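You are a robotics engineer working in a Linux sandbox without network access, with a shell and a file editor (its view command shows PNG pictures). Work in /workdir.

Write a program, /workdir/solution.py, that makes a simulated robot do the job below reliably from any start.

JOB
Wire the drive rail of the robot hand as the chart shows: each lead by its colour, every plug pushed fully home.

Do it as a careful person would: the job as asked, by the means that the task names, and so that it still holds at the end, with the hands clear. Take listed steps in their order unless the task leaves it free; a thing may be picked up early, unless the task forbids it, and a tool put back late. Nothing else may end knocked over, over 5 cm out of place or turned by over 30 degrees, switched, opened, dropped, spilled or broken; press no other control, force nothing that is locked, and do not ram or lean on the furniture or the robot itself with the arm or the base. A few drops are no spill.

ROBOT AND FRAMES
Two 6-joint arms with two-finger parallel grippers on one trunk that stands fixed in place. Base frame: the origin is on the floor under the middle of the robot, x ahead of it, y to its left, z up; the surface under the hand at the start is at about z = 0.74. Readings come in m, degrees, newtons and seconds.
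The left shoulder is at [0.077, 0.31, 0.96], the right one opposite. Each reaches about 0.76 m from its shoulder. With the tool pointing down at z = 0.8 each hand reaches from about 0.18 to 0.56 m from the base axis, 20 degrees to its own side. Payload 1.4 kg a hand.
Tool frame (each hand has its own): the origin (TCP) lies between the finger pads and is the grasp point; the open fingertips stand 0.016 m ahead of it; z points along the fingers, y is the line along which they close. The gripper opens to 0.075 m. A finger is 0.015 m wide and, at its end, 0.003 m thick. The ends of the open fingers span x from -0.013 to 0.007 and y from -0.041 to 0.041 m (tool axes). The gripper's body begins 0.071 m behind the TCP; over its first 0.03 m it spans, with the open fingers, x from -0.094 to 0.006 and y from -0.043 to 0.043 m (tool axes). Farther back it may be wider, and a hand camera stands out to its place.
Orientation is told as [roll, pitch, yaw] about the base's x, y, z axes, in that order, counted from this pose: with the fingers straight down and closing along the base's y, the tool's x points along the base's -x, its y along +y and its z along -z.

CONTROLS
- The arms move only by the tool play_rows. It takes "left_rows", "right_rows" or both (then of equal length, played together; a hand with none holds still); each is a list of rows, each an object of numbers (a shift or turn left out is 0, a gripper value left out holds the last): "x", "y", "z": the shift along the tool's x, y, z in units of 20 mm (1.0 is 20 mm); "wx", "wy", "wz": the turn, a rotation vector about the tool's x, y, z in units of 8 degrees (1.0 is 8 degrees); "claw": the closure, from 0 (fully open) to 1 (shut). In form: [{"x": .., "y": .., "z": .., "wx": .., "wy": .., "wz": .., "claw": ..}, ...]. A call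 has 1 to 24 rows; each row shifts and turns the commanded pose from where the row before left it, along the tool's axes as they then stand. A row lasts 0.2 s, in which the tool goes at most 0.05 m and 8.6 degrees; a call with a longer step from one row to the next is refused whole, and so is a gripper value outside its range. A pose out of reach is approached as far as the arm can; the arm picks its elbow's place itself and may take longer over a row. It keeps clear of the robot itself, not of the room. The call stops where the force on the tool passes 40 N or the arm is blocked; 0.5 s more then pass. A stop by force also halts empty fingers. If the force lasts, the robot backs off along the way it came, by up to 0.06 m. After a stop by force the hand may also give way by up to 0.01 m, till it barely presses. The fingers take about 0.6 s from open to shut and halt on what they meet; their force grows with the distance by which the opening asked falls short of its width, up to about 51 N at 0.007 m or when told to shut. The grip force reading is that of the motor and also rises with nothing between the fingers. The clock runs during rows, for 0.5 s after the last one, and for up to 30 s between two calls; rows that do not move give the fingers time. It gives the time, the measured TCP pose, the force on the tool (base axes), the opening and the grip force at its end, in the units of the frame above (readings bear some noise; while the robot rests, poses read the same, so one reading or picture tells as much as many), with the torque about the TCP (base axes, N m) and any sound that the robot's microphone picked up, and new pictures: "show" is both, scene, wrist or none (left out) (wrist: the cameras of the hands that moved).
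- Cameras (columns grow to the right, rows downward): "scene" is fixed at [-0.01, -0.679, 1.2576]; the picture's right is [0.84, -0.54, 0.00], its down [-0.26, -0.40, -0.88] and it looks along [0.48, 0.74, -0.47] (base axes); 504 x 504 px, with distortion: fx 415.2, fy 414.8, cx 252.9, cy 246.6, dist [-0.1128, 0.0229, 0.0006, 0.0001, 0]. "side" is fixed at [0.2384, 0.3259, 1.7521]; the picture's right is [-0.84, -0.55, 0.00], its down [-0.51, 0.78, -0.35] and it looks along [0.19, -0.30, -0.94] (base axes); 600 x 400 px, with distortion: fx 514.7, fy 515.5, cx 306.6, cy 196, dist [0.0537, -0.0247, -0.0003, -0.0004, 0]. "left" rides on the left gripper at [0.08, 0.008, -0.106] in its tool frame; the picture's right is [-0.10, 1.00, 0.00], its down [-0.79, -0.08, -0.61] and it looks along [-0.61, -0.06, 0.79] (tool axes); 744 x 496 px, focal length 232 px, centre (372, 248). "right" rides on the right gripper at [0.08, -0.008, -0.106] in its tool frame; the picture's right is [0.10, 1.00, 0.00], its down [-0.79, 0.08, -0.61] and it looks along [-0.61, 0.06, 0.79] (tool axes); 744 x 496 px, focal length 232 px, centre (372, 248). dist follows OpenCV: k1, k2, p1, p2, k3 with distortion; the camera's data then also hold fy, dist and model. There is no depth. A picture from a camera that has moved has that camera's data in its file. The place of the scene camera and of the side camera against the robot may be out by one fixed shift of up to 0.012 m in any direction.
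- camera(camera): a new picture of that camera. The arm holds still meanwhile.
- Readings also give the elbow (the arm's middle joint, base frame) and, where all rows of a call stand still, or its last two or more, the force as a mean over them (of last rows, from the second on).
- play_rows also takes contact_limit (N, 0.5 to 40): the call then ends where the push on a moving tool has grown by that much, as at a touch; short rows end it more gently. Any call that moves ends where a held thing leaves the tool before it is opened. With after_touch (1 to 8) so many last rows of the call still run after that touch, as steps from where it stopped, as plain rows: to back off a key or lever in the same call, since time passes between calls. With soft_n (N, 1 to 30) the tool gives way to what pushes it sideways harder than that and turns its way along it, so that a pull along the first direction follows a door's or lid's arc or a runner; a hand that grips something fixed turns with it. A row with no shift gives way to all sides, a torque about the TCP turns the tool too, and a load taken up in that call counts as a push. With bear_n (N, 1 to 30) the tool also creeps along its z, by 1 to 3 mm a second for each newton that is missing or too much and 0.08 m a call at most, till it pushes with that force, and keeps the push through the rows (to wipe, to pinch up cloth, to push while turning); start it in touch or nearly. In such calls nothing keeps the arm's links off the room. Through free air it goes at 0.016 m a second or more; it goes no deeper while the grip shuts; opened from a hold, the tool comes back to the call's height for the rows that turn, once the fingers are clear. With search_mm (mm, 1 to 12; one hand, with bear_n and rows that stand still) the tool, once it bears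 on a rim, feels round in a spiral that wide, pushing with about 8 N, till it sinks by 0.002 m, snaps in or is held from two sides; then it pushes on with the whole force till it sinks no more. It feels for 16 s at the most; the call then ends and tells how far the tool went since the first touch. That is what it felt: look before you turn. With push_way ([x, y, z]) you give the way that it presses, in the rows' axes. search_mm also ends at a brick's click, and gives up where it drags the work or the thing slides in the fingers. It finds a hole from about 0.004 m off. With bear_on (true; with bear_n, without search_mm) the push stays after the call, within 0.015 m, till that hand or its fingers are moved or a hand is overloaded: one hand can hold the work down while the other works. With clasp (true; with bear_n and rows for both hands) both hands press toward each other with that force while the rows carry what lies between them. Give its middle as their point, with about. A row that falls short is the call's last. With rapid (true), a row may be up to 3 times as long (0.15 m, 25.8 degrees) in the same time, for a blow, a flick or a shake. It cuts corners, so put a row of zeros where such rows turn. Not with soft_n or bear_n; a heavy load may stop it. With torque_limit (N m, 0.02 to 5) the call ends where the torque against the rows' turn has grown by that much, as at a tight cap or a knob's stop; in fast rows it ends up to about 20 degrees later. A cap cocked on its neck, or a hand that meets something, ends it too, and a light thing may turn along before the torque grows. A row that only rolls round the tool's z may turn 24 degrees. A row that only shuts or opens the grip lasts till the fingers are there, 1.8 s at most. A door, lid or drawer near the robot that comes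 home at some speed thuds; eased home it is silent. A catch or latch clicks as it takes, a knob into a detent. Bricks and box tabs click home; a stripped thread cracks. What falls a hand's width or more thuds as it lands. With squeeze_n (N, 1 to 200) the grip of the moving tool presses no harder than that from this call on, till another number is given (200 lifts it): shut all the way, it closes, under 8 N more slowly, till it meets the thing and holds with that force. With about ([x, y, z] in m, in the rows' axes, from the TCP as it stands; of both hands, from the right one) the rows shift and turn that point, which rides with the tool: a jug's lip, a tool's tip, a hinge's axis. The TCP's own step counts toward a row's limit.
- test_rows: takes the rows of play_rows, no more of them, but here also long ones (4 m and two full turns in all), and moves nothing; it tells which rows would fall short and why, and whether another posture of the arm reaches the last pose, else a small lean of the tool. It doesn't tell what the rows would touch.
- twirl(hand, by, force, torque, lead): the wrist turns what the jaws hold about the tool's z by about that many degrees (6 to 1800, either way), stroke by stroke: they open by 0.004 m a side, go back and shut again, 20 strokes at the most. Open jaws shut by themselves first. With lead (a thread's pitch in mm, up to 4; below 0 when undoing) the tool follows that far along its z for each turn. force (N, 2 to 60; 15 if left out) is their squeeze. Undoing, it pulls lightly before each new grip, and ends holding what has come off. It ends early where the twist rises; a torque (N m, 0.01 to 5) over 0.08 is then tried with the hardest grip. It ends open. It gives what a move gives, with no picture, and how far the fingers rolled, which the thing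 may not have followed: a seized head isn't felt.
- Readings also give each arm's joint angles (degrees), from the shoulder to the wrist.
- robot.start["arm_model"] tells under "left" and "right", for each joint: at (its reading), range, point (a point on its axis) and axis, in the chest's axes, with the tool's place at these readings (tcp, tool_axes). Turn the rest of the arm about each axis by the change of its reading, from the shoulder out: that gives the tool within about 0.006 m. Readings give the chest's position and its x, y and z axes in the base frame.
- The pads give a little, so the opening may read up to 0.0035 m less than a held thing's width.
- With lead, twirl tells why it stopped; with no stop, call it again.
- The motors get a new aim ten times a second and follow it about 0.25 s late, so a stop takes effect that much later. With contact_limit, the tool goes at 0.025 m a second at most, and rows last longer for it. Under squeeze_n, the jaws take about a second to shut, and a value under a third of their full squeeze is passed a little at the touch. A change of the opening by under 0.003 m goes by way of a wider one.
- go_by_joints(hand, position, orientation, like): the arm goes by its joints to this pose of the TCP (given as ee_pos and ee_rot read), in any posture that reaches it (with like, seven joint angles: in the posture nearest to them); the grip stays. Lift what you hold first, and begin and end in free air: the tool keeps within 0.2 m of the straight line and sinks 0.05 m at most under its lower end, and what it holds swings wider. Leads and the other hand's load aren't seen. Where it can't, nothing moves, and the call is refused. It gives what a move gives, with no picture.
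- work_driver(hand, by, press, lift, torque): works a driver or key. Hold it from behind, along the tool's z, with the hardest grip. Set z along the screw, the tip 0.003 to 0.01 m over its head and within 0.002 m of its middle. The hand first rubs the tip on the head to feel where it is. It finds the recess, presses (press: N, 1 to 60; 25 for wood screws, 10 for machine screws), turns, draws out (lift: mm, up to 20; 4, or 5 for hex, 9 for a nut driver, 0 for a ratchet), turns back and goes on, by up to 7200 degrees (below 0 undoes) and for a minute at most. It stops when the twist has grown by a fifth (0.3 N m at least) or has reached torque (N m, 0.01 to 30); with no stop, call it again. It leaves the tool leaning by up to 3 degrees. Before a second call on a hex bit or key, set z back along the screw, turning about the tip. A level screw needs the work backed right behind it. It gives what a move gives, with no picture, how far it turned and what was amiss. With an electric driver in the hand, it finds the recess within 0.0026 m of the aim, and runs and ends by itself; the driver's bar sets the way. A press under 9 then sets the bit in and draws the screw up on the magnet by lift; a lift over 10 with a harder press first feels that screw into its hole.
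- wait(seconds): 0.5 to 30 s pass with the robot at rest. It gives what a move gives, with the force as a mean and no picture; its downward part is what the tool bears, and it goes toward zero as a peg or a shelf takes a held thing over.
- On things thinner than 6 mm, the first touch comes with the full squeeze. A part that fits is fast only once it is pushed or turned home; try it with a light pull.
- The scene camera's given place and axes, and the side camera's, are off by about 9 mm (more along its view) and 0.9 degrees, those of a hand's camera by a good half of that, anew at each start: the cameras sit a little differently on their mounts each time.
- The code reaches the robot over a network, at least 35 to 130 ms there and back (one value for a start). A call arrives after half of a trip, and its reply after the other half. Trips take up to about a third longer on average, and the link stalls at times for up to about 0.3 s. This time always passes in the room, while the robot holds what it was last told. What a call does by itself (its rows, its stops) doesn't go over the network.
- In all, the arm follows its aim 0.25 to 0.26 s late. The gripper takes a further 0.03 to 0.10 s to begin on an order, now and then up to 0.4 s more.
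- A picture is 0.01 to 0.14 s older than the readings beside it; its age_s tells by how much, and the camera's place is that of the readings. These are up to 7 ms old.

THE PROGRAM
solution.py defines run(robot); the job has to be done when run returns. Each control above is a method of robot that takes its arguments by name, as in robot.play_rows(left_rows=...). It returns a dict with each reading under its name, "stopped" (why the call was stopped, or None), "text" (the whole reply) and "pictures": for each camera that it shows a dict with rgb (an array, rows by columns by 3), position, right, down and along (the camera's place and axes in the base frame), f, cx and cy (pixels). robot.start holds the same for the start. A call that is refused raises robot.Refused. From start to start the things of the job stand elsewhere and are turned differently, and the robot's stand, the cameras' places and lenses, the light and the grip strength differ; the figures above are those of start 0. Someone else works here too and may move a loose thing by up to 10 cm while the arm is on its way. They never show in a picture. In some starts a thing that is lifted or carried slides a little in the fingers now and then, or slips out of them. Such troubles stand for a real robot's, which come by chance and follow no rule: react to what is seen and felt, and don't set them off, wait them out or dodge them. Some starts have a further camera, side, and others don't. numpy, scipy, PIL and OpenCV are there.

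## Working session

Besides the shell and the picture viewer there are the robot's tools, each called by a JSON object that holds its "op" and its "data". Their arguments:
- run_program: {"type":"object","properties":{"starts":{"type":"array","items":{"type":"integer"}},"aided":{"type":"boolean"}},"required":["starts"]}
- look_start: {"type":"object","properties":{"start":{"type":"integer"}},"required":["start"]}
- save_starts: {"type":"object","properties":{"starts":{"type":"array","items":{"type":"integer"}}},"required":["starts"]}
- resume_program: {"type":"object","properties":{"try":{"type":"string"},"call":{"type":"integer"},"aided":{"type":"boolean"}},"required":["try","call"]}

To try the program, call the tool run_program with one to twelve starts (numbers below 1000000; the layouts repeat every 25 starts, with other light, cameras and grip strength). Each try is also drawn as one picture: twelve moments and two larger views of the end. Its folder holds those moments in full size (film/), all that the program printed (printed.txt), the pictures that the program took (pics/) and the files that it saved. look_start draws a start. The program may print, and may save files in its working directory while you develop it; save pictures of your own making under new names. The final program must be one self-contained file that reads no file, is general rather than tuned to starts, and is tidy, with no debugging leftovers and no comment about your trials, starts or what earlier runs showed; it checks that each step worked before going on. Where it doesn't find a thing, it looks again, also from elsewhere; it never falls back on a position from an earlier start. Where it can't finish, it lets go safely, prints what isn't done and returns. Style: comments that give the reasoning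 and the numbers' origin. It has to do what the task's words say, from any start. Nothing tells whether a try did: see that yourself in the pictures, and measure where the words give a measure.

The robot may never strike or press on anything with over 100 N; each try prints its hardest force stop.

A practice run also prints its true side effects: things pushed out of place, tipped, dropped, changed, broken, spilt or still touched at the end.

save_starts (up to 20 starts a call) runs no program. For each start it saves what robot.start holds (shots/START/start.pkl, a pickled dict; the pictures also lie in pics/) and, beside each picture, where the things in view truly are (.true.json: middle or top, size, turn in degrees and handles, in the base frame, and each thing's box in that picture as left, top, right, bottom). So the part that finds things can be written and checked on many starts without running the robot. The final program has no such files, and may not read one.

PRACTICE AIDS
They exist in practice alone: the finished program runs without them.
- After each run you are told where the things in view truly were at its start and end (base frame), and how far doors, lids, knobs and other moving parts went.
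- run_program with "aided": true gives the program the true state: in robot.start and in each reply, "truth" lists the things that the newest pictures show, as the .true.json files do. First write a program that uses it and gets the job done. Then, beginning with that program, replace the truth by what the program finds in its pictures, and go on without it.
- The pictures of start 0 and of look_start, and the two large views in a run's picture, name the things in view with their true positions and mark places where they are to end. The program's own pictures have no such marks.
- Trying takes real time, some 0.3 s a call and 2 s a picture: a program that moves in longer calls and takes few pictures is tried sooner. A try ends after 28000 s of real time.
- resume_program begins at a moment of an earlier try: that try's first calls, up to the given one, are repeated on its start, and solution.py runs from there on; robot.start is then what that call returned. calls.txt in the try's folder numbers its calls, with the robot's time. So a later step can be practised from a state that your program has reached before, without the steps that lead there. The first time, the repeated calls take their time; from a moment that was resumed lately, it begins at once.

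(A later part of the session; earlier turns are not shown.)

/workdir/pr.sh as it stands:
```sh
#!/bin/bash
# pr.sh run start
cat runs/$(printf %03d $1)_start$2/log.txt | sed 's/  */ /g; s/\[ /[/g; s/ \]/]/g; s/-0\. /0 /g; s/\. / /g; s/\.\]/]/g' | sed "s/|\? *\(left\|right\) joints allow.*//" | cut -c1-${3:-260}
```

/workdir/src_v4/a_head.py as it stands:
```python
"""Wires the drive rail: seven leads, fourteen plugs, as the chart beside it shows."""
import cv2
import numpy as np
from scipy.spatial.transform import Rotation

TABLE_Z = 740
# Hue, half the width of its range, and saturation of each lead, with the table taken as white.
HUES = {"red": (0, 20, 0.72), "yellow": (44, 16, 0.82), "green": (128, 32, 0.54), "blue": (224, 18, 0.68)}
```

View /workdir/v/a.png

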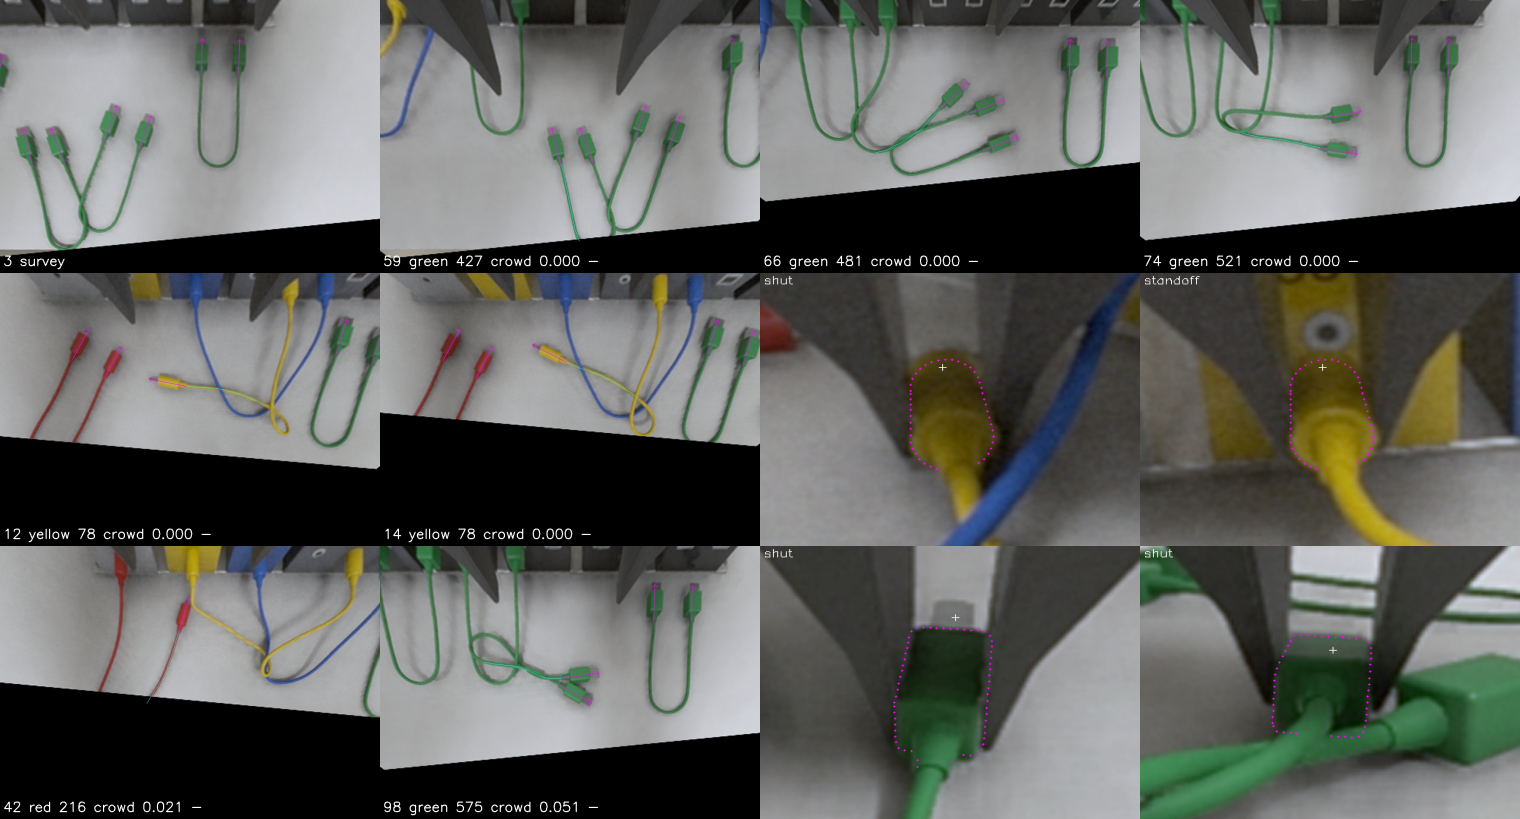

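```bash
cd /workdir && grep -l search_mm *.py; cat > m38.py <<'E'
import re,glob,numpy as np
np.set_printoptions(suppress=True,precision=1,linewidth=170)
rows=[]
for f in sorted(glob.glob('runs/01[78]_start*/log.txt')):
    if 'start67' in f: continue
    L=open(f).read().split('\n'); col=None; k=0
    for i,l in enumerate(L):
        if l.startswith('=='): col=l.split("'")[1]
        if ' shut:' in l:
            k=0; n=int(re.search(r' n (\d+)',l)[1]); sh=float(re.search(r'share (\S+)',l)[1]); a=[float(x) for x in re.findall(r'\[(.*?)\]',l)[1].split()]; z=float(re.findall(r'\[(.*?)\]',l)[0].split()[2])
        if 'standoff' in l:
            k+=1
            off=[float(x) for x in re.search(r'off \[(.*?)\]',l)[1].split()]; da=float(re.search(r'da (\S+)',l)[1]); b=float(re.search(r'before (\S+)',l)[1])
            res=next((x.strip() for x in L[i+1:i+14] if x.strip() in('in','miss','NOSNAP')),'-')
            d=next((float(re.search(r'\[ *(\S+)',x)[1]) for x in L[i+1:i+4] if 'F10' in x),0)
            if k==1 or res!='miss': rows.append((f[5:16],col,k,res,*off,da,off[2]-27*np.radians(da),b,sh,n,a[1],z,d))
for c in ('green','yellow','blue','red'):
    a=np.array([r[4:] for r in rows if r[1]==c and r[2]==1 and r[3]=='in']); print(c,len(a),'x y z da tipz before shut n pitch z F10'); print('  ',np.median(a,0),'\n  ',a.std(0))
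for r in rows:
    if r[3]!='in' or r[2]>1: print(*r[:4],np.array(r[4:]))
E
python m38.py; ./tr.sh 18 48 | head -c 2600
```

```text
exp4.py
green 83 x y z da tipz before shut n pitch z F10
   [-0.8  0.2  0.  -1.4  0.4  0.7  0.7 20.  -0.1  7.   8.7] 
   [ 1.8  0.3  0.8  1.7  1.   0.1  0.1 10.1  0.1  0.5  1. ]
yellow 22 x y z da tipz before shut n pitch z F10
   [-1.7 -0.3  0.  -4.4  1.7  0.6  0.7 25.5 -0.1  7.1  8.6] 
   [ 2.9  0.2  1.   4.4  2.   0.2  0.1 15.5  0.1  0.3  1.1]
blue 22 x y z da tipz before shut n pitch z F10
   [-0.6 -0.2 -0.9 -3.2  0.8  0.7  0.8 21.5  0.   7.2  9.3] 
   [2.6 0.3 0.9 6.  2.3 0.1 0.  7.2 0.1 0.4 1.4]
red 22 x y z da tipz before shut n pitch z F10
   [-0.9 -0.1  0.5 -0.2  0.3  0.8  0.7 16.5  0.   6.9  7.6] 
   [ 1.9  0.1  0.7  2.   0.8  0.1  0.1 10.7  1.2  0.5  0.6]
017_start38 green 1 NOSNAP [-1.2  0.2 -0.2 -0.3 -0.1  0.7  0.7 19.  -0.1  6.8  5. ]
017_start38 yellow 1 NOSNAP [ 3.7 -0.4 -2.1 -8.   1.7  0.4  0.7 29.  -0.2  7.7 10.5]
017_start38 green 1 NOSNAP [-0.4  0.3 -0.1 -3.   1.3  0.6  0.8 11.  -0.1  8.2  6.5]
017_start44 green 1 miss [-1.6  0.3  0.1  0.8 -0.3  0.8  0.7 33.  -0.2  6.9  3.7]
017_start44 green 4 in [-1.2  0.3 -0.2 -5.   2.1  0.6  0.7 33.  -0.2  6.9  5.6]
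018_start38 green 1 NOSNAP [-2.5  0.3  0.6 -6.7  3.7  0.6  0.4  7.   0.   6.7  8.1]
018_start38 red 1 NOSNAP [ 2.2 -0.1 -0.1  3.3 -1.7  0.7  0.6  0.   0.1  6.6  8.1]
018_start48 green 1 NOSNAP [-0.   0.1  0.1 -1.9  1.   0.7  0.6 12.  -0.   6.9  7.1]
018_start48 green 1 NOSNAP [ 0.7 -0.  -0.3 -3.1  1.2  0.7  0.6 12.  -0.1  7.2  7.1]
018_start48 green 1 NOSNAP [ 0.5  0.1 -0.  -3.9  1.9  0.7  0.8 14.  -0.2  7.1  7.1]
018_start48 green 1 NOSNAP [ 0.1  0.2  0.2 -3.1  1.7  0.6  0.8 21.  -0.1  7.7  6.6]
018_start48 green 1 NOSNAP [-0.   0.3  0.2 -3.2  1.7  0.6  0.8 16.  -0.1  7.1  7.5]
018_start48 green 1 NOSNAP [-2.1  0.   0.4 -2.6  1.6  0.5  0.7 35.  -0.2  8.   7.5]
018_start48 green 1 miss [ 0.1 -0.1 -0.1 -2.7  1.2  0.7  0.7 38.  -0.2  7.2  3.7]
018_start48 green 3 NOSNAP [-1.5 -0.1  0.3 -1.2  0.9  0.7  0.7 38.  -0.2  7.2  5.5]
018_start62 yellow 1 miss [-4.1 -0.3  2.5 -5.1  4.9  0.5  0.6  8.  -0.1  6.8  4.9]
018_start62 yellow 1 miss [ -4.3  -0.4   1.7 -10.5   6.6   0.4   0.6   5.   -0.1   7.1   4.2]
018_start62 yellow 1 miss [ -0.8  -0.5   1.8 -15.5   9.1   0.5   0.6   8.   -0.    7.2   3.4]
018_start62 yellow 1 miss [ -4.4  -0.4   2.1 -18.6  10.8   0.4   0.5   5.   -0.    6.3   4.1]
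018_start62 green 1 - [-6.8 -0.1  0.1 -3.2  1.6  0.5  0.4  0.   0.   8.4  0. ]

yellow 78 254: m4:78 c0.00 [-91,-123] y-10 IN | m6:254 c0.00 [-91,-177] y-43 IN | 
red 0 216: m10:216 c0.00 [-101,-21] y-17 IN | m12:0 c0.00 [-87,6] y61 IN | 
blue 151 292: m16:151 c0.00 [-76,-275] y14 IN | m18:292 c0.00 [-71,-324] y-26 IN | 
green 330 387: m22:330 c0.06 [-130,-266] y26 STOP (along) m26:330 c0.06 [-130,-266] y26 OFF[12.5 7.3 1.5] (along) m30:330 c0.06 [-130,-266] y26 d21pinch(-34,-7); m34:330 c0.00 [-164,-277] y28 turn m38:330 c0.00 [-130,-293] y19 IN | m40:387 c0.00 [-62,-411] y-38 IN | 
green 427 481: m45:427 c0.00 [-134,-449] y-5 IN | m47:481 c0.00 [-106,-523] y-64 NOSNAP m49:481 c0.00 [-106,-523] y-64 NOSNAP m51:481 c0.00 [-105,-522] y-63 OFF[5.2 -12.3 0.4] (along) m53:481 c0.00 [-105,-522] y-63 turn m55:481 c0.00 [-67,-504] y-40 NOSNAP m57:481 c0.00 [-64,-508] y-39 OFF[11.1 -7.6 0.5] (along) m59:481 c0.00 [-64,-508] y-38 turn m61:481 c0.00 [-46,-496] y-25 NOSNAP m63:481 c0.00 [-44,-495] y-25 d51pinch(-34,6); m65:481 c0.00 [-68,-510] y-42 OFF[12.1 -10 1] (along) m67:481 c0.00 [-68,-510] y-42 turn m69:481 c0.00 [-50,-499] y-29 STOP NOSNAP 
427:0.6/0.81 (9 seats) 
green 427 481: m78:481 c0.00 [-48,-498] y-28 IN | 
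green 521 575: m83:521 c0.00 [-165,-552] y20 turn m87:521 c0.00 [-121,-542] y16 NOSNAP m91:521 c0.00 [-120,-540] y20 miss miss NOSNAP m95:521 c0.00 [-118,-537] y23 STOP (along) m99:521 c0.00 [-118,-537] y23 IN | m101:575 c0.00 [-74,-611] y-44 IN | 
green 615 669: m106:615 c0.00 [-112,-644] y7 IN | m108:669 c0.00 [-79,-703] y-48 IN | 
427:0.8/0.71 481:1.1/0.97 521:1.3/0.93 (14 seats)
```

```bash
cd /workdir; wc -l src/*.py dbg.py
```

```text
   10 src/a_head.py
   73 src/b_geom.py
  192 src/c_rail.py
  187 src/d_plug.py
  119 src/e_cord.py
  304 src/f_hand.py
  774 src/g_job.py
   76 dbg.py
 1735 total
```

```bash
cd /workdir; cat src/a_head.py src/b_geom.py src/c_rail.py
```

```text
"""Wires the drive rail: seven leads, fourteen plugs, as the chart beside it shows."""
from collections import Counter

import cv2
import numpy as np
from scipy.spatial.transform import Rotation

TABLE_Z = 740
# Hue, half the width of its range, and saturation of each lead, with the table taken as white.
HUES = {"red": (0, 20, 0.72), "yellow": (44, 16, 0.82), "green": (128, 32, 0.54), "blue": (224, 18, 0.68)}

# ---------------------------------------------------------------- poses and pictures

class Pose:
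    """A rigid placement: the columns of R are its axes, t is its origin."""

    def __init__(self, R=None, t=(0, 0, 0)):
        self.R = np.eye(3) if R is None else np.array(R, float)
        self.t = np.array(t, float)

    def __mul__(self, other):
        return Pose(self.R @ other.R, self(other.t))

    def __call__(self, points):
        return np.asarray(points, float) @ self.R.T + self.t

    def inv(self):
        return Pose(self.R.T, -self.t @ self.R)

    def moved(self, shift=(0, 0, 0), turn=(0, 0, 0)):
        """Shifted, and turned about its own origin (degrees), both in the parent's axes."""
        return Pose(rot(turn) @ self.R, self.t + shift)


def rot(vector):
    return cv2.Rodrigues(np.radians(np.asarray(vector, float)))[0]


def turn_of(R):
    return np.degrees(Rotation.from_matrix(R).as_rotvec())


def norm(v):
    return np.linalg.norm(v, axis=-1)


def sample(image, uv, border=0):
    uv = np.asarray(uv, np.float32)
    return cv2.remap(image, uv[..., 0], uv[..., 1], cv2.INTER_LINEAR, borderValue=border)


class View:
    """One picture of a hand camera. read is its pose as told, pose the true one in the rail's frame."""

    def __init__(self, picture, white=(1, 1, 1)):
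        self.white = white  #D
        self.rgb = picture["rgb"] / np.float32(white)
        self.grey = cv2.cvtColor(self.rgb, cv2.COLOR_RGB2GRAY)
        self.f = picture["f"]
        self.centre = np.array([picture["cx"], picture["cy"]]) - 0.5    # pixel middles are whole numbers
        axes = np.array([picture["right"], picture["down"], picture["along"]]).T
        self.read = Pose(Rotation.from_matrix(axes).as_matrix(), 1000 * np.array(picture["position"]))
        self.pose, self.agree = None, 0     # agree: how many patches of the rail's print confirm the pose
        self.tints = {}

    def project(self, points, pose=None):
        pose = pose or self.pose
        local = (np.asarray(points, float) - pose.t) @ pose.R
        return self.f * local[..., :2] / np.maximum(local[..., 2:], 1) + self.centre

    def inside(self, uv, margin=2):
        return ((uv >= margin) & (uv < np.array(self.grey.shape[::-1]) - 1 - margin)).all(-1)

    def tint(self, colour):
        """How much of this lead's colour each pixel has, 0 to 1. Shade changes neither hue nor saturation."""
        if not self.tints:
            hue, saturation, value = cv2.split(cv2.cvtColor(cv2.GaussianBlur(self.rgb, (0, 0), 0.6),
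                                                            cv2.COLOR_RGB2HSV))
            saturation *= value / np.maximum(value, 35)     # in the dark, noise passes for colour
            for name, (middle, half, full) in HUES.items():
                near = np.clip((half - abs((hue - middle + 180) % 360 - 180)) / 6 + 0.5, 0, 1)
                self.tints[name] = near * np.clip((saturation - 0.08) / (full - 0.08), 0, 1)
        return self.tints[colour]

# ---------------------------------------------------------------- the rail

SOCKET_Z = 40.5
FACE_Z = (6, 82)
DRIVE_SOCKETS = [("IN", -20, 9.7), ("OUT", 20, 21.3)]
# Name, middle, width, paint, title (middle, width, height), sockets (label, offset, the label's width).
MODULES = [
    ("24 V SUPPLY", 0, 68, (165, 165, 165), (0.4, 60.0, 7.0), [("OUT", 0, 21.3)]),
    ("STOP BOX", 78, 58, (220, 170, 20), (78.0, 50.5, 7.0), [("OUT", 0, 21.3)]),
    ("TOUCH AMP", 151, 58, (45, 85, 160), (150.6, 50.3, 6.2), [("OUT", 0, 21.3)]),
    ("HAND CONTROLLER", 273, 156, (90, 92, 95), (273.0, 133.2, 9.3),
     [("POWER", -57, 30.3), ("STOP", -19, 27.0), ("TOUCH", 19, 29.8), ("BUS", 57, 21.0)]),
    ("DRIVE 1", 407, 80, (50, 50, 50), (407.0, 61.3, 11.2), DRIVE_SOCKETS),
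    ("DRIVE 2", 501, 80, (50, 50, 50), (501.3, 61.6, 11.2), DRIVE_SOCKETS),
    ("DRIVE 3", 595, 80, (50, 50, 50), (595.3, 60.3, 11.2), DRIVE_SOCKETS),
    ("DRIVE 4", 689, 80, (50, 50, 50), (689.8, 63.2, 11.2), DRIVE_SOCKETS),
]
PAINTED = {"yellow": ["STOP BOX"], "blue": ["TOUCH AMP"]}      # modules in a lead's colour
TITLE_Z, LABEL_Z, LABEL_HEIGHT, RULE_Z = 71.35, 57.6, 7.0, 61.5
FACE_SCALE = 2          # pixels a millimetre in the drawing of the front
FACE_CORNER = (-60, 100)


def socket_pose(u):
    """The pose of a plug that is fully home in the socket u mm along the rail."""
    return Pose(t=(0, -u, SOCKET_Z))


def module_corners(name):
    middle, width = next(module[1:3] for module in MODULES if module[0] == name)
    return np.array([(x, side * width / 2 - middle, z) for x in (0, 50) for side in (1, -1) for z in FACE_Z])


def face_points(scale):
    """The points of the front's plane that the pixels of its drawing stand for."""
    u, z = np.meshgrid(FACE_CORNER[0] + np.arange(int(820 * scale)) / scale,
                       FACE_CORNER[1] - np.arange(int(110 * scale)) / scale)
    return np.stack([0 * u, -u, z], -1)


def draw_front():
    """Draws the rail's front; gives the picture and the patches (u, z, half width, half height) to follow."""
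    fine = 8
    paint = np.full((110 * fine, 820 * fine, 3), 130, np.uint8)

    def px(u, z):
        return round((u - FACE_CORNER[0]) * fine), round((FACE_CORNER[1] - z) * fine)

    def box(u, z, width, height, colour):
        cv2.rectangle(paint, px(u - width / 2, z + height / 2), px(u + width / 2, z - height / 2), colour, -1)

    def write(text, u, z, width, height, colour):
        # OpenCV's stroke letters, spaced like the bold sans-serif print (steps and margins in 1/100 em).
        steps = {" ": 28, "I": 28, "L": 61, "T": 61, "M": 83, "O": 78, "W": 94, **dict.fromkeys("EPSVXY", 67),
                 **dict.fromkeys("1234", 56)}
        ends = np.cumsum([0] + [steps.get(c, 72) for c in text])
        margins = np.array([1 if c in "ATVWXY4" else 4 if c in "COS123" else 7 for c in text])
        spans = np.c_[ends[:-1] + margins, ends[1:] - margins].astype(float)
        spans = u - width / 2 + width * (spans - spans[0, 0]) / (spans[-1, 1] - spans[0, 0])
        pen = 0.18 * height
        for letter, (a, b) in zip(text, spans):
            if letter == " ":
                continue
            glyph = cv2.putText(np.zeros((80, 80), np.uint8), letter, (10, 60), cv2.FONT_HERSHEY_SIMPLEX, 2, 255)
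            rows, cols = np.nonzero(glyph)
            across = (cols - cols.mean()) / max(np.ptp(cols), 1)
            across = across - (across.min() + across.max()) / 2
            up = 0.5 - (rows - rows.min()) / np.ptp(rows)
            for p, q in zip(across, up):
                cv2.circle(paint, px((a + b) / 2 + p * (b - a - pen), z + q * (height - pen)),
                           round(pen * fine / 2), colour, -1)

    patches = []
    for name, middle, width, colour, (title_u, title_width, title_height), sockets in MODULES:
        ink = (40, 40, 40) if colour[0] > 150 else (220, 220, 220)
        box(middle, np.mean(FACE_Z), width, np.ptp(FACE_Z), colour)
        box(middle, RULE_Z, width - 5, 0.5, ink)
        write(name, title_u, TITLE_Z, title_width, title_height, ink)
        parts = round(title_width / 22)
        patches += [(middle + title_width * ((k + 0.5) / parts - 0.5), TITLE_Z, title_width / parts / 2 + 1, 7.5)
                    for k in range(parts)]
        for label, offset, label_width in sockets:
            u = middle + offset
            write(label, u, LABEL_Z, label_width, LABEL_HEIGHT, ink)
            if label == "BUS" or name.startswith("DRIVE"):
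                box(u, SOCKET_Z, 17.6, 14.0, (200, 200, 200))
                box(u, SOCKET_Z, 13.2, 9.4, (35, 35, 35))
            else:
                barrel = label == "POWER" or "SUPPLY" in name
                for radius, shade in ((6.0, 0.7 * np.mean(colour)), (5.3, 215), (3.4 if barrel else 2.3, 35)):
                    cv2.circle(paint, px(u, SOCKET_Z), round(radius * fine), (shade,) * 3, -1)
            patches += [(u, SOCKET_Z, 12, 10), (u, LABEL_Z, label_width / 2 + 2.5, 6.5)]
    step = fine // FACE_SCALE
    return cv2.GaussianBlur(paint.astype(np.float32), (0, 0), 0.55 * fine)[::step, ::step], np.array(patches)


FRONT, PATCHES = draw_front()
FRONT_GREY = cv2.cvtColor(FRONT, cv2.COLOR_RGB2GRAY)
FRONT_POINTS = face_points(FACE_SCALE)


def peak(score):
    """Column and row of a score map's highest point, between pixels; None if it lies on the rim."""
    row, col = np.unravel_index(score.argmax(), score.shape)
    if not (0 < row < score.shape[0] - 1 and 0 < col < score.shape[1] - 1):
        return None

    def vertex(a, b, c):
        return 0.5 * (a - c) / min(a - 2 * b + c, -1e-9)

    return np.array([col + vertex(*score[row, col - 1:col + 2]), row + vertex(*score[row - 1:row + 2, col])])


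def match_patches(view, pose, reach, least):
    """Looks for each patch of the front within reach mm; gives their points, pixels and match scores."""
    uv = view.project(FRONT_POINTS, pose)
    flat, seen = sample(view.grey, uv), view.inside(uv)
    reach = int(reach * FACE_SCALE)
    points, pixels, scores = [], [], []
    for u, z, half_u, half_z in PATCHES:
        col, row = round((u - FACE_CORNER[0]) * FACE_SCALE), round((FACE_CORNER[1] - z) * FACE_SCALE)
        w, h = int(half_u * FACE_SCALE), int(half_z * FACE_SCALE)
        if not seen[row - h:row + h + 1:h, col - w:col + w + 1:w].all():
            continue
        score = cv2.matchTemplate(flat[row - h - reach:row + h + reach + 1, col - w - reach:col + w + reach + 1],
                                  FRONT_GREY[row - h:row + h + 1, col - w:col + w + 1], cv2.TM_CCOEFF_NORMED)
        best = peak(score)
        if best is not None and score.max() > least:
            shift = (best - reach) / FACE_SCALE
            points.append(FRONT_POINTS[row, col])
            pixels.append(view.project(FRONT_POINTS[row, col] - [0, shift[0], shift[1]], pose))
            scores.append(score.max())
    return np.array(points), np.array(pixels), np.array(scores)


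def fit_camera(view, guess, points, pixels, spread):
    """The camera pose that maps points to pixels; spread (mm, degrees) is the trust in the guess."""
    weight = 1 / np.repeat(spread, 3)
    x = np.zeros(6)

    def misses(x):
        return (view.project(points, guess.moved(x[:3], x[3:])) - pixels).ravel()

    for scale in (3, 2, 1, 0.5, 0.3, 0.3):      # pixels; a shrinking scale sheds patches that are half hidden
        miss = misses(x)
        slope = np.array([(misses(x + step) - miss) / 0.01 for step in 0.01 * np.eye(6)]).T
        trust = np.repeat(1 / (1 + (norm(miss.reshape(-1, 2)) / scale) ** 2), 2) / 0.3 ** 2
        x -= np.linalg.solve(slope.T * trust @ slope + np.diag(weight ** 2),
                             slope.T @ (trust * miss) + weight ** 2 * x)
    return guess.moved(x[:3], x[3:]), int((norm(misses(x).reshape(-1, 2)) < 1).sum())


def follow_rail(view, guess, spread, reaches=(7, 2)):
    """Refines a camera pose on the rail's print. Gives the pose and the number of patches that agree."""
    pose, agree = guess, 0
    for reach in reaches:
        points, pixels, _ = match_patches(view, pose, reach, 0.6)
        if len(points) < 5:
            return guess, 0
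        pose, agree = fit_camera(view, guess, points, pixels, spread)
    return pose, agree


def search_rail(view):
    """Finds the rail with no earlier knowledge but that it stands level, ahead of the camera.

    Pieces of the front are sought at many distances and angles; the best finds are grown into whole fits.
    """
    cell = 2    # mm a pixel

    def detail(grey):
        grey = np.log(grey + 15)
        return cv2.GaussianBlur(grey, (0, 0), 0.8) - cv2.GaussianBlur(grey, (0, 0), 3)

    small = detail(FRONT_GREY[::cell * FACE_SCALE, ::cell * FACE_SCALE])
    pieces = [(a, small[(FACE_CORNER[1] - 78) // cell:(FACE_CORNER[1] - 28) // cell,
                        (a - FACE_CORNER[0]) // cell:(b - FACE_CORNER[0]) // cell])
              for a, b in ((-30, 176), (200, 346), (372, 536), (560, 724))]
    u, z = np.meshgrid(np.arange(-700, 700, cell), np.arange(130, -30, -cell))
    plane = np.stack([0 * u, -u, z], -1)
    found = [[] for _ in pieces]
    for distance in 150 * 1.04 ** np.arange(28):
        for yaw in (-15, -10, -5, 0, 5, 10, 15):
            pose = Pose(rot((0, 0, yaw)) @ view.read.R, (-distance, 0, view.read.t[2] - TABLE_Z))
            flat = detail(sample(view.grey, view.project(plane, pose), float(view.grey.mean())))
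            for finds, (start, piece) in zip(found, pieces):
                score = cv2.matchTemplate(flat + 0.01 * np.float32(u % 4), piece, cv2.TM_CCOEFF_NORMED)
                row, col = np.unravel_index(score.argmax(), score.shape)
                finds.append((score.max(), pose.moved((0, u[row, col] - start, 78 - z[row, col]))))
    guesses = [pose for finds in found for _, pose in sorted(finds, key=lambda f: -f[0])[:3]]
    return max((follow_rail(view, pose, (20, 4), (6, 6, 6, 6, 2)) for pose in guesses), key=lambda f: f[1])
```

```bash
cd /workdir; cat src/d_plug.py src/e_cord.py
```

```text
# ---------------------------------------------------------------- plugs

# A plug's frame: the origin is the middle of its body's front, x points along the nose, z up.
BODY, BOOT, AXIS_Z, CORD = 26, 10, 7, 1.9      # lengths, the axis' height when it lies, the cord's radius
NOSE = {"red": 10, "yellow": 14, "blue": 14, "green": 13}
WIDTH = {"red": 13.5, "yellow": 13.5, "blue": 13.5, "green": 15.7}
GRIP_READS = {"red": 12.3, "yellow": 12.3, "blue": 12.3, "green": 15.0}     # less, as the pads give
ON_SIDE_READS = 13.3        # a bus plug gripped across its height of 14 mm


def ring(x, radius):
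    angle = np.linspace(0, 2 * np.pi, 24, endpoint=False)
    return np.c_[np.full(24, x), radius * np.cos(angle), radius * np.sin(angle)]


def body_points(colour):
    """Points whose hull is the body: a rounded 26 x 15.7 x 14 box for the bus, else a rounded cylinder."""
    arc = np.radians([0, 45, 90])
    if colour != "green":
        return np.vstack([ring(x, WIDTH[colour] / 2) for x in (0, -BODY)])
    corner = np.array([(np.cos(a) * np.cos(b), np.sin(a) * np.cos(b), np.sin(b)) for a in arc for b in arc])
    corner = np.array([BODY / 2, WIDTH[colour] / 2, AXIS_Z]) - 1.8 + 1.8 * corner
    return np.vstack([corner * signs for signs in np.mgrid[-1:2:2, -1:2:2, -1:2:2].reshape(3, -1).T]) - [BODY / 2, 0, 0]


def nose_points(colour):
    return np.vstack([ring(x, 6 if colour == "green" else 2.5) for x in (0, NOSE[colour])])


BODIES = {colour: body_points(colour) for colour in HUES}
BOOT_POINTS = np.vstack([ring(-BODY, 3.8), ring(-BODY - BOOT, 2.5)])
STUB_POINTS = np.vstack([ring(-BODY - BOOT, CORD), ring(-BODY - BOOT - 8, CORD)])   # the cord leaves it straight
MAP_CORNER, MAP_SIZE = np.array([-380, -930]), (420, 1160)      # the table before the rail and beside it


def outline(view, colour, pose):
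    """Points (in the plug's frame) along the plug's outline in this view, and the outward normals there."""
    parts = []
    for points in (BODIES[colour], BOOT_POINTS):
        uv = view.project(pose(points)).astype(np.float32)
        hull = cv2.convexHull(uv, returnPoints=False)[:, 0]
        hull = np.r_[hull, hull[0]]
        steps = np.diff(uv[hull], axis=0)
        run = np.r_[0, np.cumsum(norm(steps))]
        at = np.linspace(0, run[-1], int(np.clip(run[-1], 16, 130)), endpoint=False)
        side = np.searchsorted(run, at, "right") - 1
        on = np.transpose([np.interp(at, run, c) for c in points[hull].T])
        parts.append((on, steps[side, ::-1] * [1, -1] / norm(steps[side])[:, None], uv[hull]))
    points, normals = [], []
    for (on, normal, _), (_, _, other) in zip(parts, parts[::-1]):
        free = np.array([cv2.pointPolygonTest(other, tuple(p), True) < -1 for p in view.project(pose(on))])
        free &= on[:, 0] > 0.2 - BODY - BOOT        # the boot's end runs on into the cord
        points.append(on[free])
        normals.append(normal[free])
    return np.vstack(points), np.vstack(normals)


def colour_edges(view, colour, uv, normals, reach):
    """Where the colour ends along each normal, within reach pixels; gives the places and which were found."""
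    along = np.arange(-reach - 3, reach + 3.01, 0.5)
    line = uv[:, None] + along[:, None] * normals[:, None]
    total = np.cumsum(sample(view.tint(colour), line), 1)
    k = np.arange(6, len(along) - 6)
    drop = (total[:, k - 1] - total[:, k - 6] - total[:, k + 5] + total[:, k]) / 5
    best = k[(drop - 0.1 * (along[k] / reach) ** 2).argmax(1)]
    # Between pixels: the share of the inner colour in the mix, summed across the edge.
    cut = sample(view.rgb, line)[np.arange(len(uv))[:, None], best[:, None] + np.arange(-4, 5)]
    inner, outer = cut[:, :1], cut[:, -1:]
    share = np.clip(((cut - outer) * (inner - outer)).sum(2) / (norm(inner - outer) ** 2 + 1e-3), 0, 1)
    place = along[best] - 2.25 + 0.5 * share.sum(1)
    return uv + place[:, None] * normals, (drop.max(1) > 0.4) & view.inside(line).all(1)


def fit_plug(views, colour, guess, spread, reaches=(6, 4, 2.5, 1.5, 1.5)):
    """Fits the plug's outline. spread: the trust in the guess (3 x mm, 3 x degrees, in the plug's axes).

    Gives the pose and the share of the outline that lies on an edge of the colour.
    """
    weight = 1 / np.array(spread, float)
    middle = Pose(t=(BODY / 2, 0, 0))       # turning about the body's middle keeps shifts and turns apart
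    x, share = np.zeros(6), 0

    def placed(x):
        return guess * middle.inv() * Pose(rot(x[3:]), x[:3]) * middle

    for reach in reaches:
        marks, count = [], 0
        for view in views:
            points, normals = outline(view, colour, placed(x))
            edges, found = colour_edges(view, colour, view.project(placed(x)(points)), normals, reach)
            marks.append((view, points[found], normals[found], edges[found]))
            count += len(points)

        def misses(x):
            pose = placed(x)
            return np.concatenate([((v.project(pose(p)) - e) * n).sum(1) for v, p, n, e in marks])

        for _ in range(3):
            miss = misses(x)
            slope = np.array([(misses(x + step) - miss) / 0.01 for step in 0.01 * np.eye(6)]).T
            trust = 1 / (1 + (miss / (0.3 * reach)) ** 2) / 0.8 ** 2    # neighbouring points err alike
            x -= np.linalg.solve(slope.T * trust @ slope + np.diag(weight ** 2),
                                 slope.T @ (trust * miss) + weight ** 2 * x)
        share = (abs(misses(x)) < 0.8).sum() / count
    return placed(x), share


def covered_share(view, colour, plug):
    """How much of the plug's body is hidden by leads of other colours."""
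    body = np.zeros_like(view.grey)
    paint_hull(body, view.project(plug(BODIES[colour]))[:, ::-1])
    body = cv2.erode(body, np.ones((3, 3))) > 0
    return float(np.mean(np.max([view.tint(c)[body] for c in HUES if c != colour], 0) > 0.4)) if body.any() else 1


def lying(x, y, yaw):
    """The pose of a plug that lies flat with its body's middle at x, y."""
    return Pose(rot((0, 0, yaw)), (x, y, AXIS_Z)) * Pose(t=(BODY / 2, 0, 0))


def middle_of(plug):
    return plug((-BODY / 2, 0, 0))


def yaw_of(plug):
    return np.degrees(np.arctan2(plug.R[1, 0], plug.R[0, 0]))


def nearest(plugs, plug, within):
    """The one of plugs that is this plug, seen again; None if none lies within so many mm."""
    gaps = [norm((middle_of(p) - middle_of(plug))[:2]) for p in plugs]
    return plugs[np.argmin(gaps)] if plugs and min(gaps) < within else None


def onto_plane(view, points, z):
    """Where these points show on the level plane at height z, seen from the camera."""
    eye = view.pose.t
    return (eye + (points - eye) * (z - eye[2]) / (points[..., 2:] - eye[2]))[..., :2]


def table_map(view, image, z, border=0):
    """The picture laid on the level plane at height z: row x and column y, in mm from MAP_CORNER."""
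    x, y = np.mgrid[:MAP_SIZE[0], :MAP_SIZE[1]] + MAP_CORNER[:, None, None]
    points = np.stack([x, y, np.full_like(x, z)], -1)
    sharp = abs((points - view.pose.t) @ view.pose.R[:, 2] - 245) < 225     # a cord is under 2 px wide beyond 470 mm
    return np.where(sharp, sample(image, view.project(points), border), border).astype(np.float32)


def paint_hull(canvas, cells, value=1.0):
    hull = cv2.convexHull(np.round(16 * cells[:, ::-1]).astype(np.int32))
    cv2.fillConvexPoly(canvas, hull, value, shift=4)


def find_plugs(view, colour):
    """The poses of all plugs of this colour that lie on the table in this view, the surest first."""
    tint = np.minimum(1.4 * table_map(view, view.tint(colour), AXIS_Z), 1)
    tint[-MAP_CORNER[0] - 4:] = 0       # from there on it shows the modules' paint
    thick = cv2.filter2D(tint, -1, cv2.getStructuringElement(cv2.MORPH_ELLIPSE, (11, 11)) / 89)
    half, slack, found = 40, 14, []
    padded = np.pad(tint, half + slack)
    for _ in range(16):
        cell = np.array(np.unravel_index(cv2.GaussianBlur(thick, (0, 0), 3).argmax(), thick.shape))
        if thick[tuple(cell)] < 0.75:
            break
        window = padded[cell[0]:cell[0] + 2 * (half + slack) + 1, cell[1]:cell[1] + 2 * (half + slack) + 1]
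        tries = []
        for yaw in range(0, 360, 10):
            plug = lying(*(cell + MAP_CORNER), yaw)
            body, tail = np.zeros((2, 2 * half + 1, 2 * half + 1), np.float32)
            for canvas, points in ((body, BODIES[colour]), (tail, BOOT_POINTS), (tail, STUB_POINTS)):
                paint_hull(canvas, onto_plane(view, plug(points), AXIS_Z) - cell - MAP_CORNER + half)
            whole = np.maximum(body, tail)
            around = cv2.dilate(whole, np.ones((9, 9))) - whole
            tail = whole - body
            score = cv2.matchTemplate(window, body / body.sum() + 0.4 * tail / tail.sum() - 0.8 * around / around.sum(),
                                      cv2.TM_CCORR)
            tries.append((score.max(), *(cell + MAP_CORNER + np.unravel_index(score.argmax(), score.shape) - slack), yaw))
        score, *place = max(tries)
        plug, share = fit_plug([view], colour, lying(*place), (4, 4, 1.5, 6 if colour == "green" else 1, 3, 8), (4, 2.5, 1.5))
        cv2.circle(thick, tuple(map(int, cell[::-1])), 6, 0, -1)
        whole = view.inside(view.project(plug([(0, 0, 0), (-BODY - BOOT - 4, 0, 0)])), 5).all()
        if whole and score > 0.85 and share > 0.45 and not nearest(found, plug, 10):
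            plug.sureness = score + share
            found.append(plug)
            paint_hull(thick, onto_plane(view, plug(BODIES[colour]), AXIS_Z) - MAP_CORNER, 0)
    return sorted(found, key=lambda plug: -plug.sureness)

# ---------------------------------------------------------------- cords

CORD_LENGTH = 265       # of a bus lead, from boot to boot
CROWDED = 0.015         # a cord across a grip's box fills a tenth of it


def cord_end(view, plug):
    """The map cell where the plug's cord begins, and the heading (radians) in which it leaves."""
    start, ahead = onto_plane(view, plug([(-BODY - BOOT, 0, 0), (-BODY - BOOT - 5, 0, 0)]), CORD)
    return start - MAP_CORNER, np.arctan2(*(ahead - start)[::-1])


def cord_costs(view, colour):
    """What a step of a cord costs at each map cell: nothing on the colour, little where it may be hidden."""
    tint = cv2.GaussianBlur(table_map(view, view.tint(colour), CORD), (0, 0), 1)
    cost = 4 * np.clip(1 - tint / 0.55, 0, 1) ** 2 + 0.3 * (1 - tint)
    cover = np.maximum(view.fingers, np.max([view.tint(c) for c in HUES if c != colour], 0))
    cover = cv2.dilate(table_map(view, cover, CORD, 1), np.ones((3, 3))) > 0.4
    cost[cover] = np.minimum(cost[cover], 1)
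    for plug in view.plugs[colour]:     # a body has the colour too, but is no proof of a cord
        paint_hull(cost, onto_plane(view, plug(BODIES[colour]), CORD) - MAP_CORNER, 1.2)
    return cost


def cord_ways(view, colour, plug, length, beam):
    """The likeliest ways of the plug's cord, 3 mm longer each time: their cells, last headings and costs.

    Bending costs too, so a cord is followed straight through a crossing.
    """
    cost = cord_costs(view, colour)
    start, heading = cord_end(view, plug)
    bends = np.radians([-24, -15, -8, -3, 0, 3, 8, 15, 24])
    offsets = np.mgrid[-2:3, -2:3].reshape(2, -1).T
    ways, heading, total = (start + offsets)[:, None], np.full(25, heading), 0.1 * norm(offsets) ** 2
    for _ in range(int(length / 3)):
        heading = (heading[:, None] + bends).ravel()
        place = np.repeat(ways[:, -1], len(bends), 0) + 3 * np.c_[np.cos(heading), np.sin(heading)]
        total = (total[:, None] + 8 * bends ** 2).ravel() + sample(cost, place[None, :, ::-1], 1)[0] - 0.2
        # Of ways that agree in place and heading only the cheapest goes on.
        order = np.argsort(total)
        key = np.round(place[order] / 1.5) @ [1e3, 1e6] + np.round(np.degrees(heading[order]) % 360 / 8)
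        keep = order[np.sort(np.unique(key, return_index=True)[1])[:beam]]
        ways = np.concatenate([ways[keep // len(bends)], place[keep, None]], 1)
        heading, total = heading[keep], total[keep]
        yield ways, heading, total


def cord_start(view, colour, plug):
    """Points along the first 105 mm of a lying plug's cord, 3 mm apart."""
    *_, (ways, _, _) = cord_ways(view, colour, plug, 105, 300)
    return np.c_[ways[0] + MAP_CORNER, np.full(len(ways[0]), CORD)]


def link_costs(view, plug, others):
    """How dear the best way of a bus cord's length is from this plug to each of the others."""
    # A raised plug shows farther from the camera than it stands, which lengthens its cord in the map.
    def gain(p):
        start, heading = cord_end(view, p)
        return 0.8 * (p((-BODY - BOOT, 0, 0))[:2] - MAP_CORNER - start) @ [np.cos(heading), np.sin(heading)]

    ends = [(*cord_end(view, other), CORD_LENGTH + gain(plug) + gain(other)) for other in others]
    best = np.full(len(others), np.inf)
    view.paths = {}  #D
    for ways, heading, total in cord_ways(view, "green", plug, 30 + max(end[2] for end in ends), 1500):
        for k, (end, out, length) in enumerate(ends):
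            arrive = (total + (norm(ways[:, -1] - end) / 2.5) ** 2 + 8 * (1 + np.cos(heading - out))
                      + ((3 * ways.shape[1] - 3 - length) / 8) ** 2)
            if arrive.min() < best[k]: view.paths[k] = (ways[arrive.argmin()], length)  #D
            best[k] = min(best[k], arrive.min())
    return best


class Surroundings:
    """What lies or hangs around one plug, as a view from above shows it."""

    def __init__(self, view, colour, plug):
        self.view, self.colour, self.plug = view, colour, plug
        self.cord = cord_start(view, colour, plug)

        def hulls(*bodies):
            canvas = np.zeros_like(view.grey)
            for points in bodies:
                paint_hull(canvas, view.project(points)[:, ::-1])
            return canvas

        own = hulls(plug(BODIES[colour]), plug(BOOT_POINTS))
        cv2.polylines(own, [np.round(view.project(self.cord)).astype(np.int32)], False, 1, 3)
        harmless = {c: hulls(*[module_corners(name) for name in PAINTED.get(c, ())]) for c in HUES}
        harmless[colour] += own
        self.clutter = hulls(*[p(nose_points(c)) for c in HUES for p in view.plugs[c] if p is not plug])
        for c in HUES:
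            self.clutter[(view.tint(c) > 0.45) & (cv2.dilate(harmless[c], np.ones((5, 5))) == 0)] = 1

    def crowding(self, place, back, front, half, unseen=0):
        """The share of a box on the table (in the axes of place) in which something shows.

        It is 26 mm high, as the cords of wired leads hang that high over the middle of the table.
        """
        box = np.mgrid[back:front:2, -half:half:15j, 2:27:8].reshape(3, -1).T
        uv = self.view.project(Pose(rot((0, 0, yaw_of(place))), place.t * [1, 1, 0])(box))[None]
        return float(np.maximum(sample(self.clutter, uv), unseen * sample(self.view.fingers, uv, 1)).mean())

    def at_grip(self, plug=None, margin=0, unseen=0):
        """Crowding over a plug's body and where the fingers come down beside it."""
        return self.crowding(plug or self.plug, -30 - margin, -2 + margin, WIDTH[self.colour] / 2 + 7 + margin, unseen)

    def on_cord(self, k, toward):
        """A place on the plug's own cord, 3 k mm behind the boot, that heads toward this point."""
        x, y, _ = toward - self.cord[k]
        return Pose(rot((0, 0, np.degrees(np.arctan2(y, x)))), self.cord[k])

    def lane(self):
        """Two places on the own cord: the nearest where open fingers can land, and one halfway to the boot."""
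        for k in range(4, 19, 2):
            places = [self.on_cord(k, self.cord[0]), self.on_cord(k // 2, middle_of(self.plug))]
            if self.crowding(places[0], -8, 18, WIDTH[self.colour] / 2 + 8, 1) < CROWDED / 2:
                return places
        return []
```

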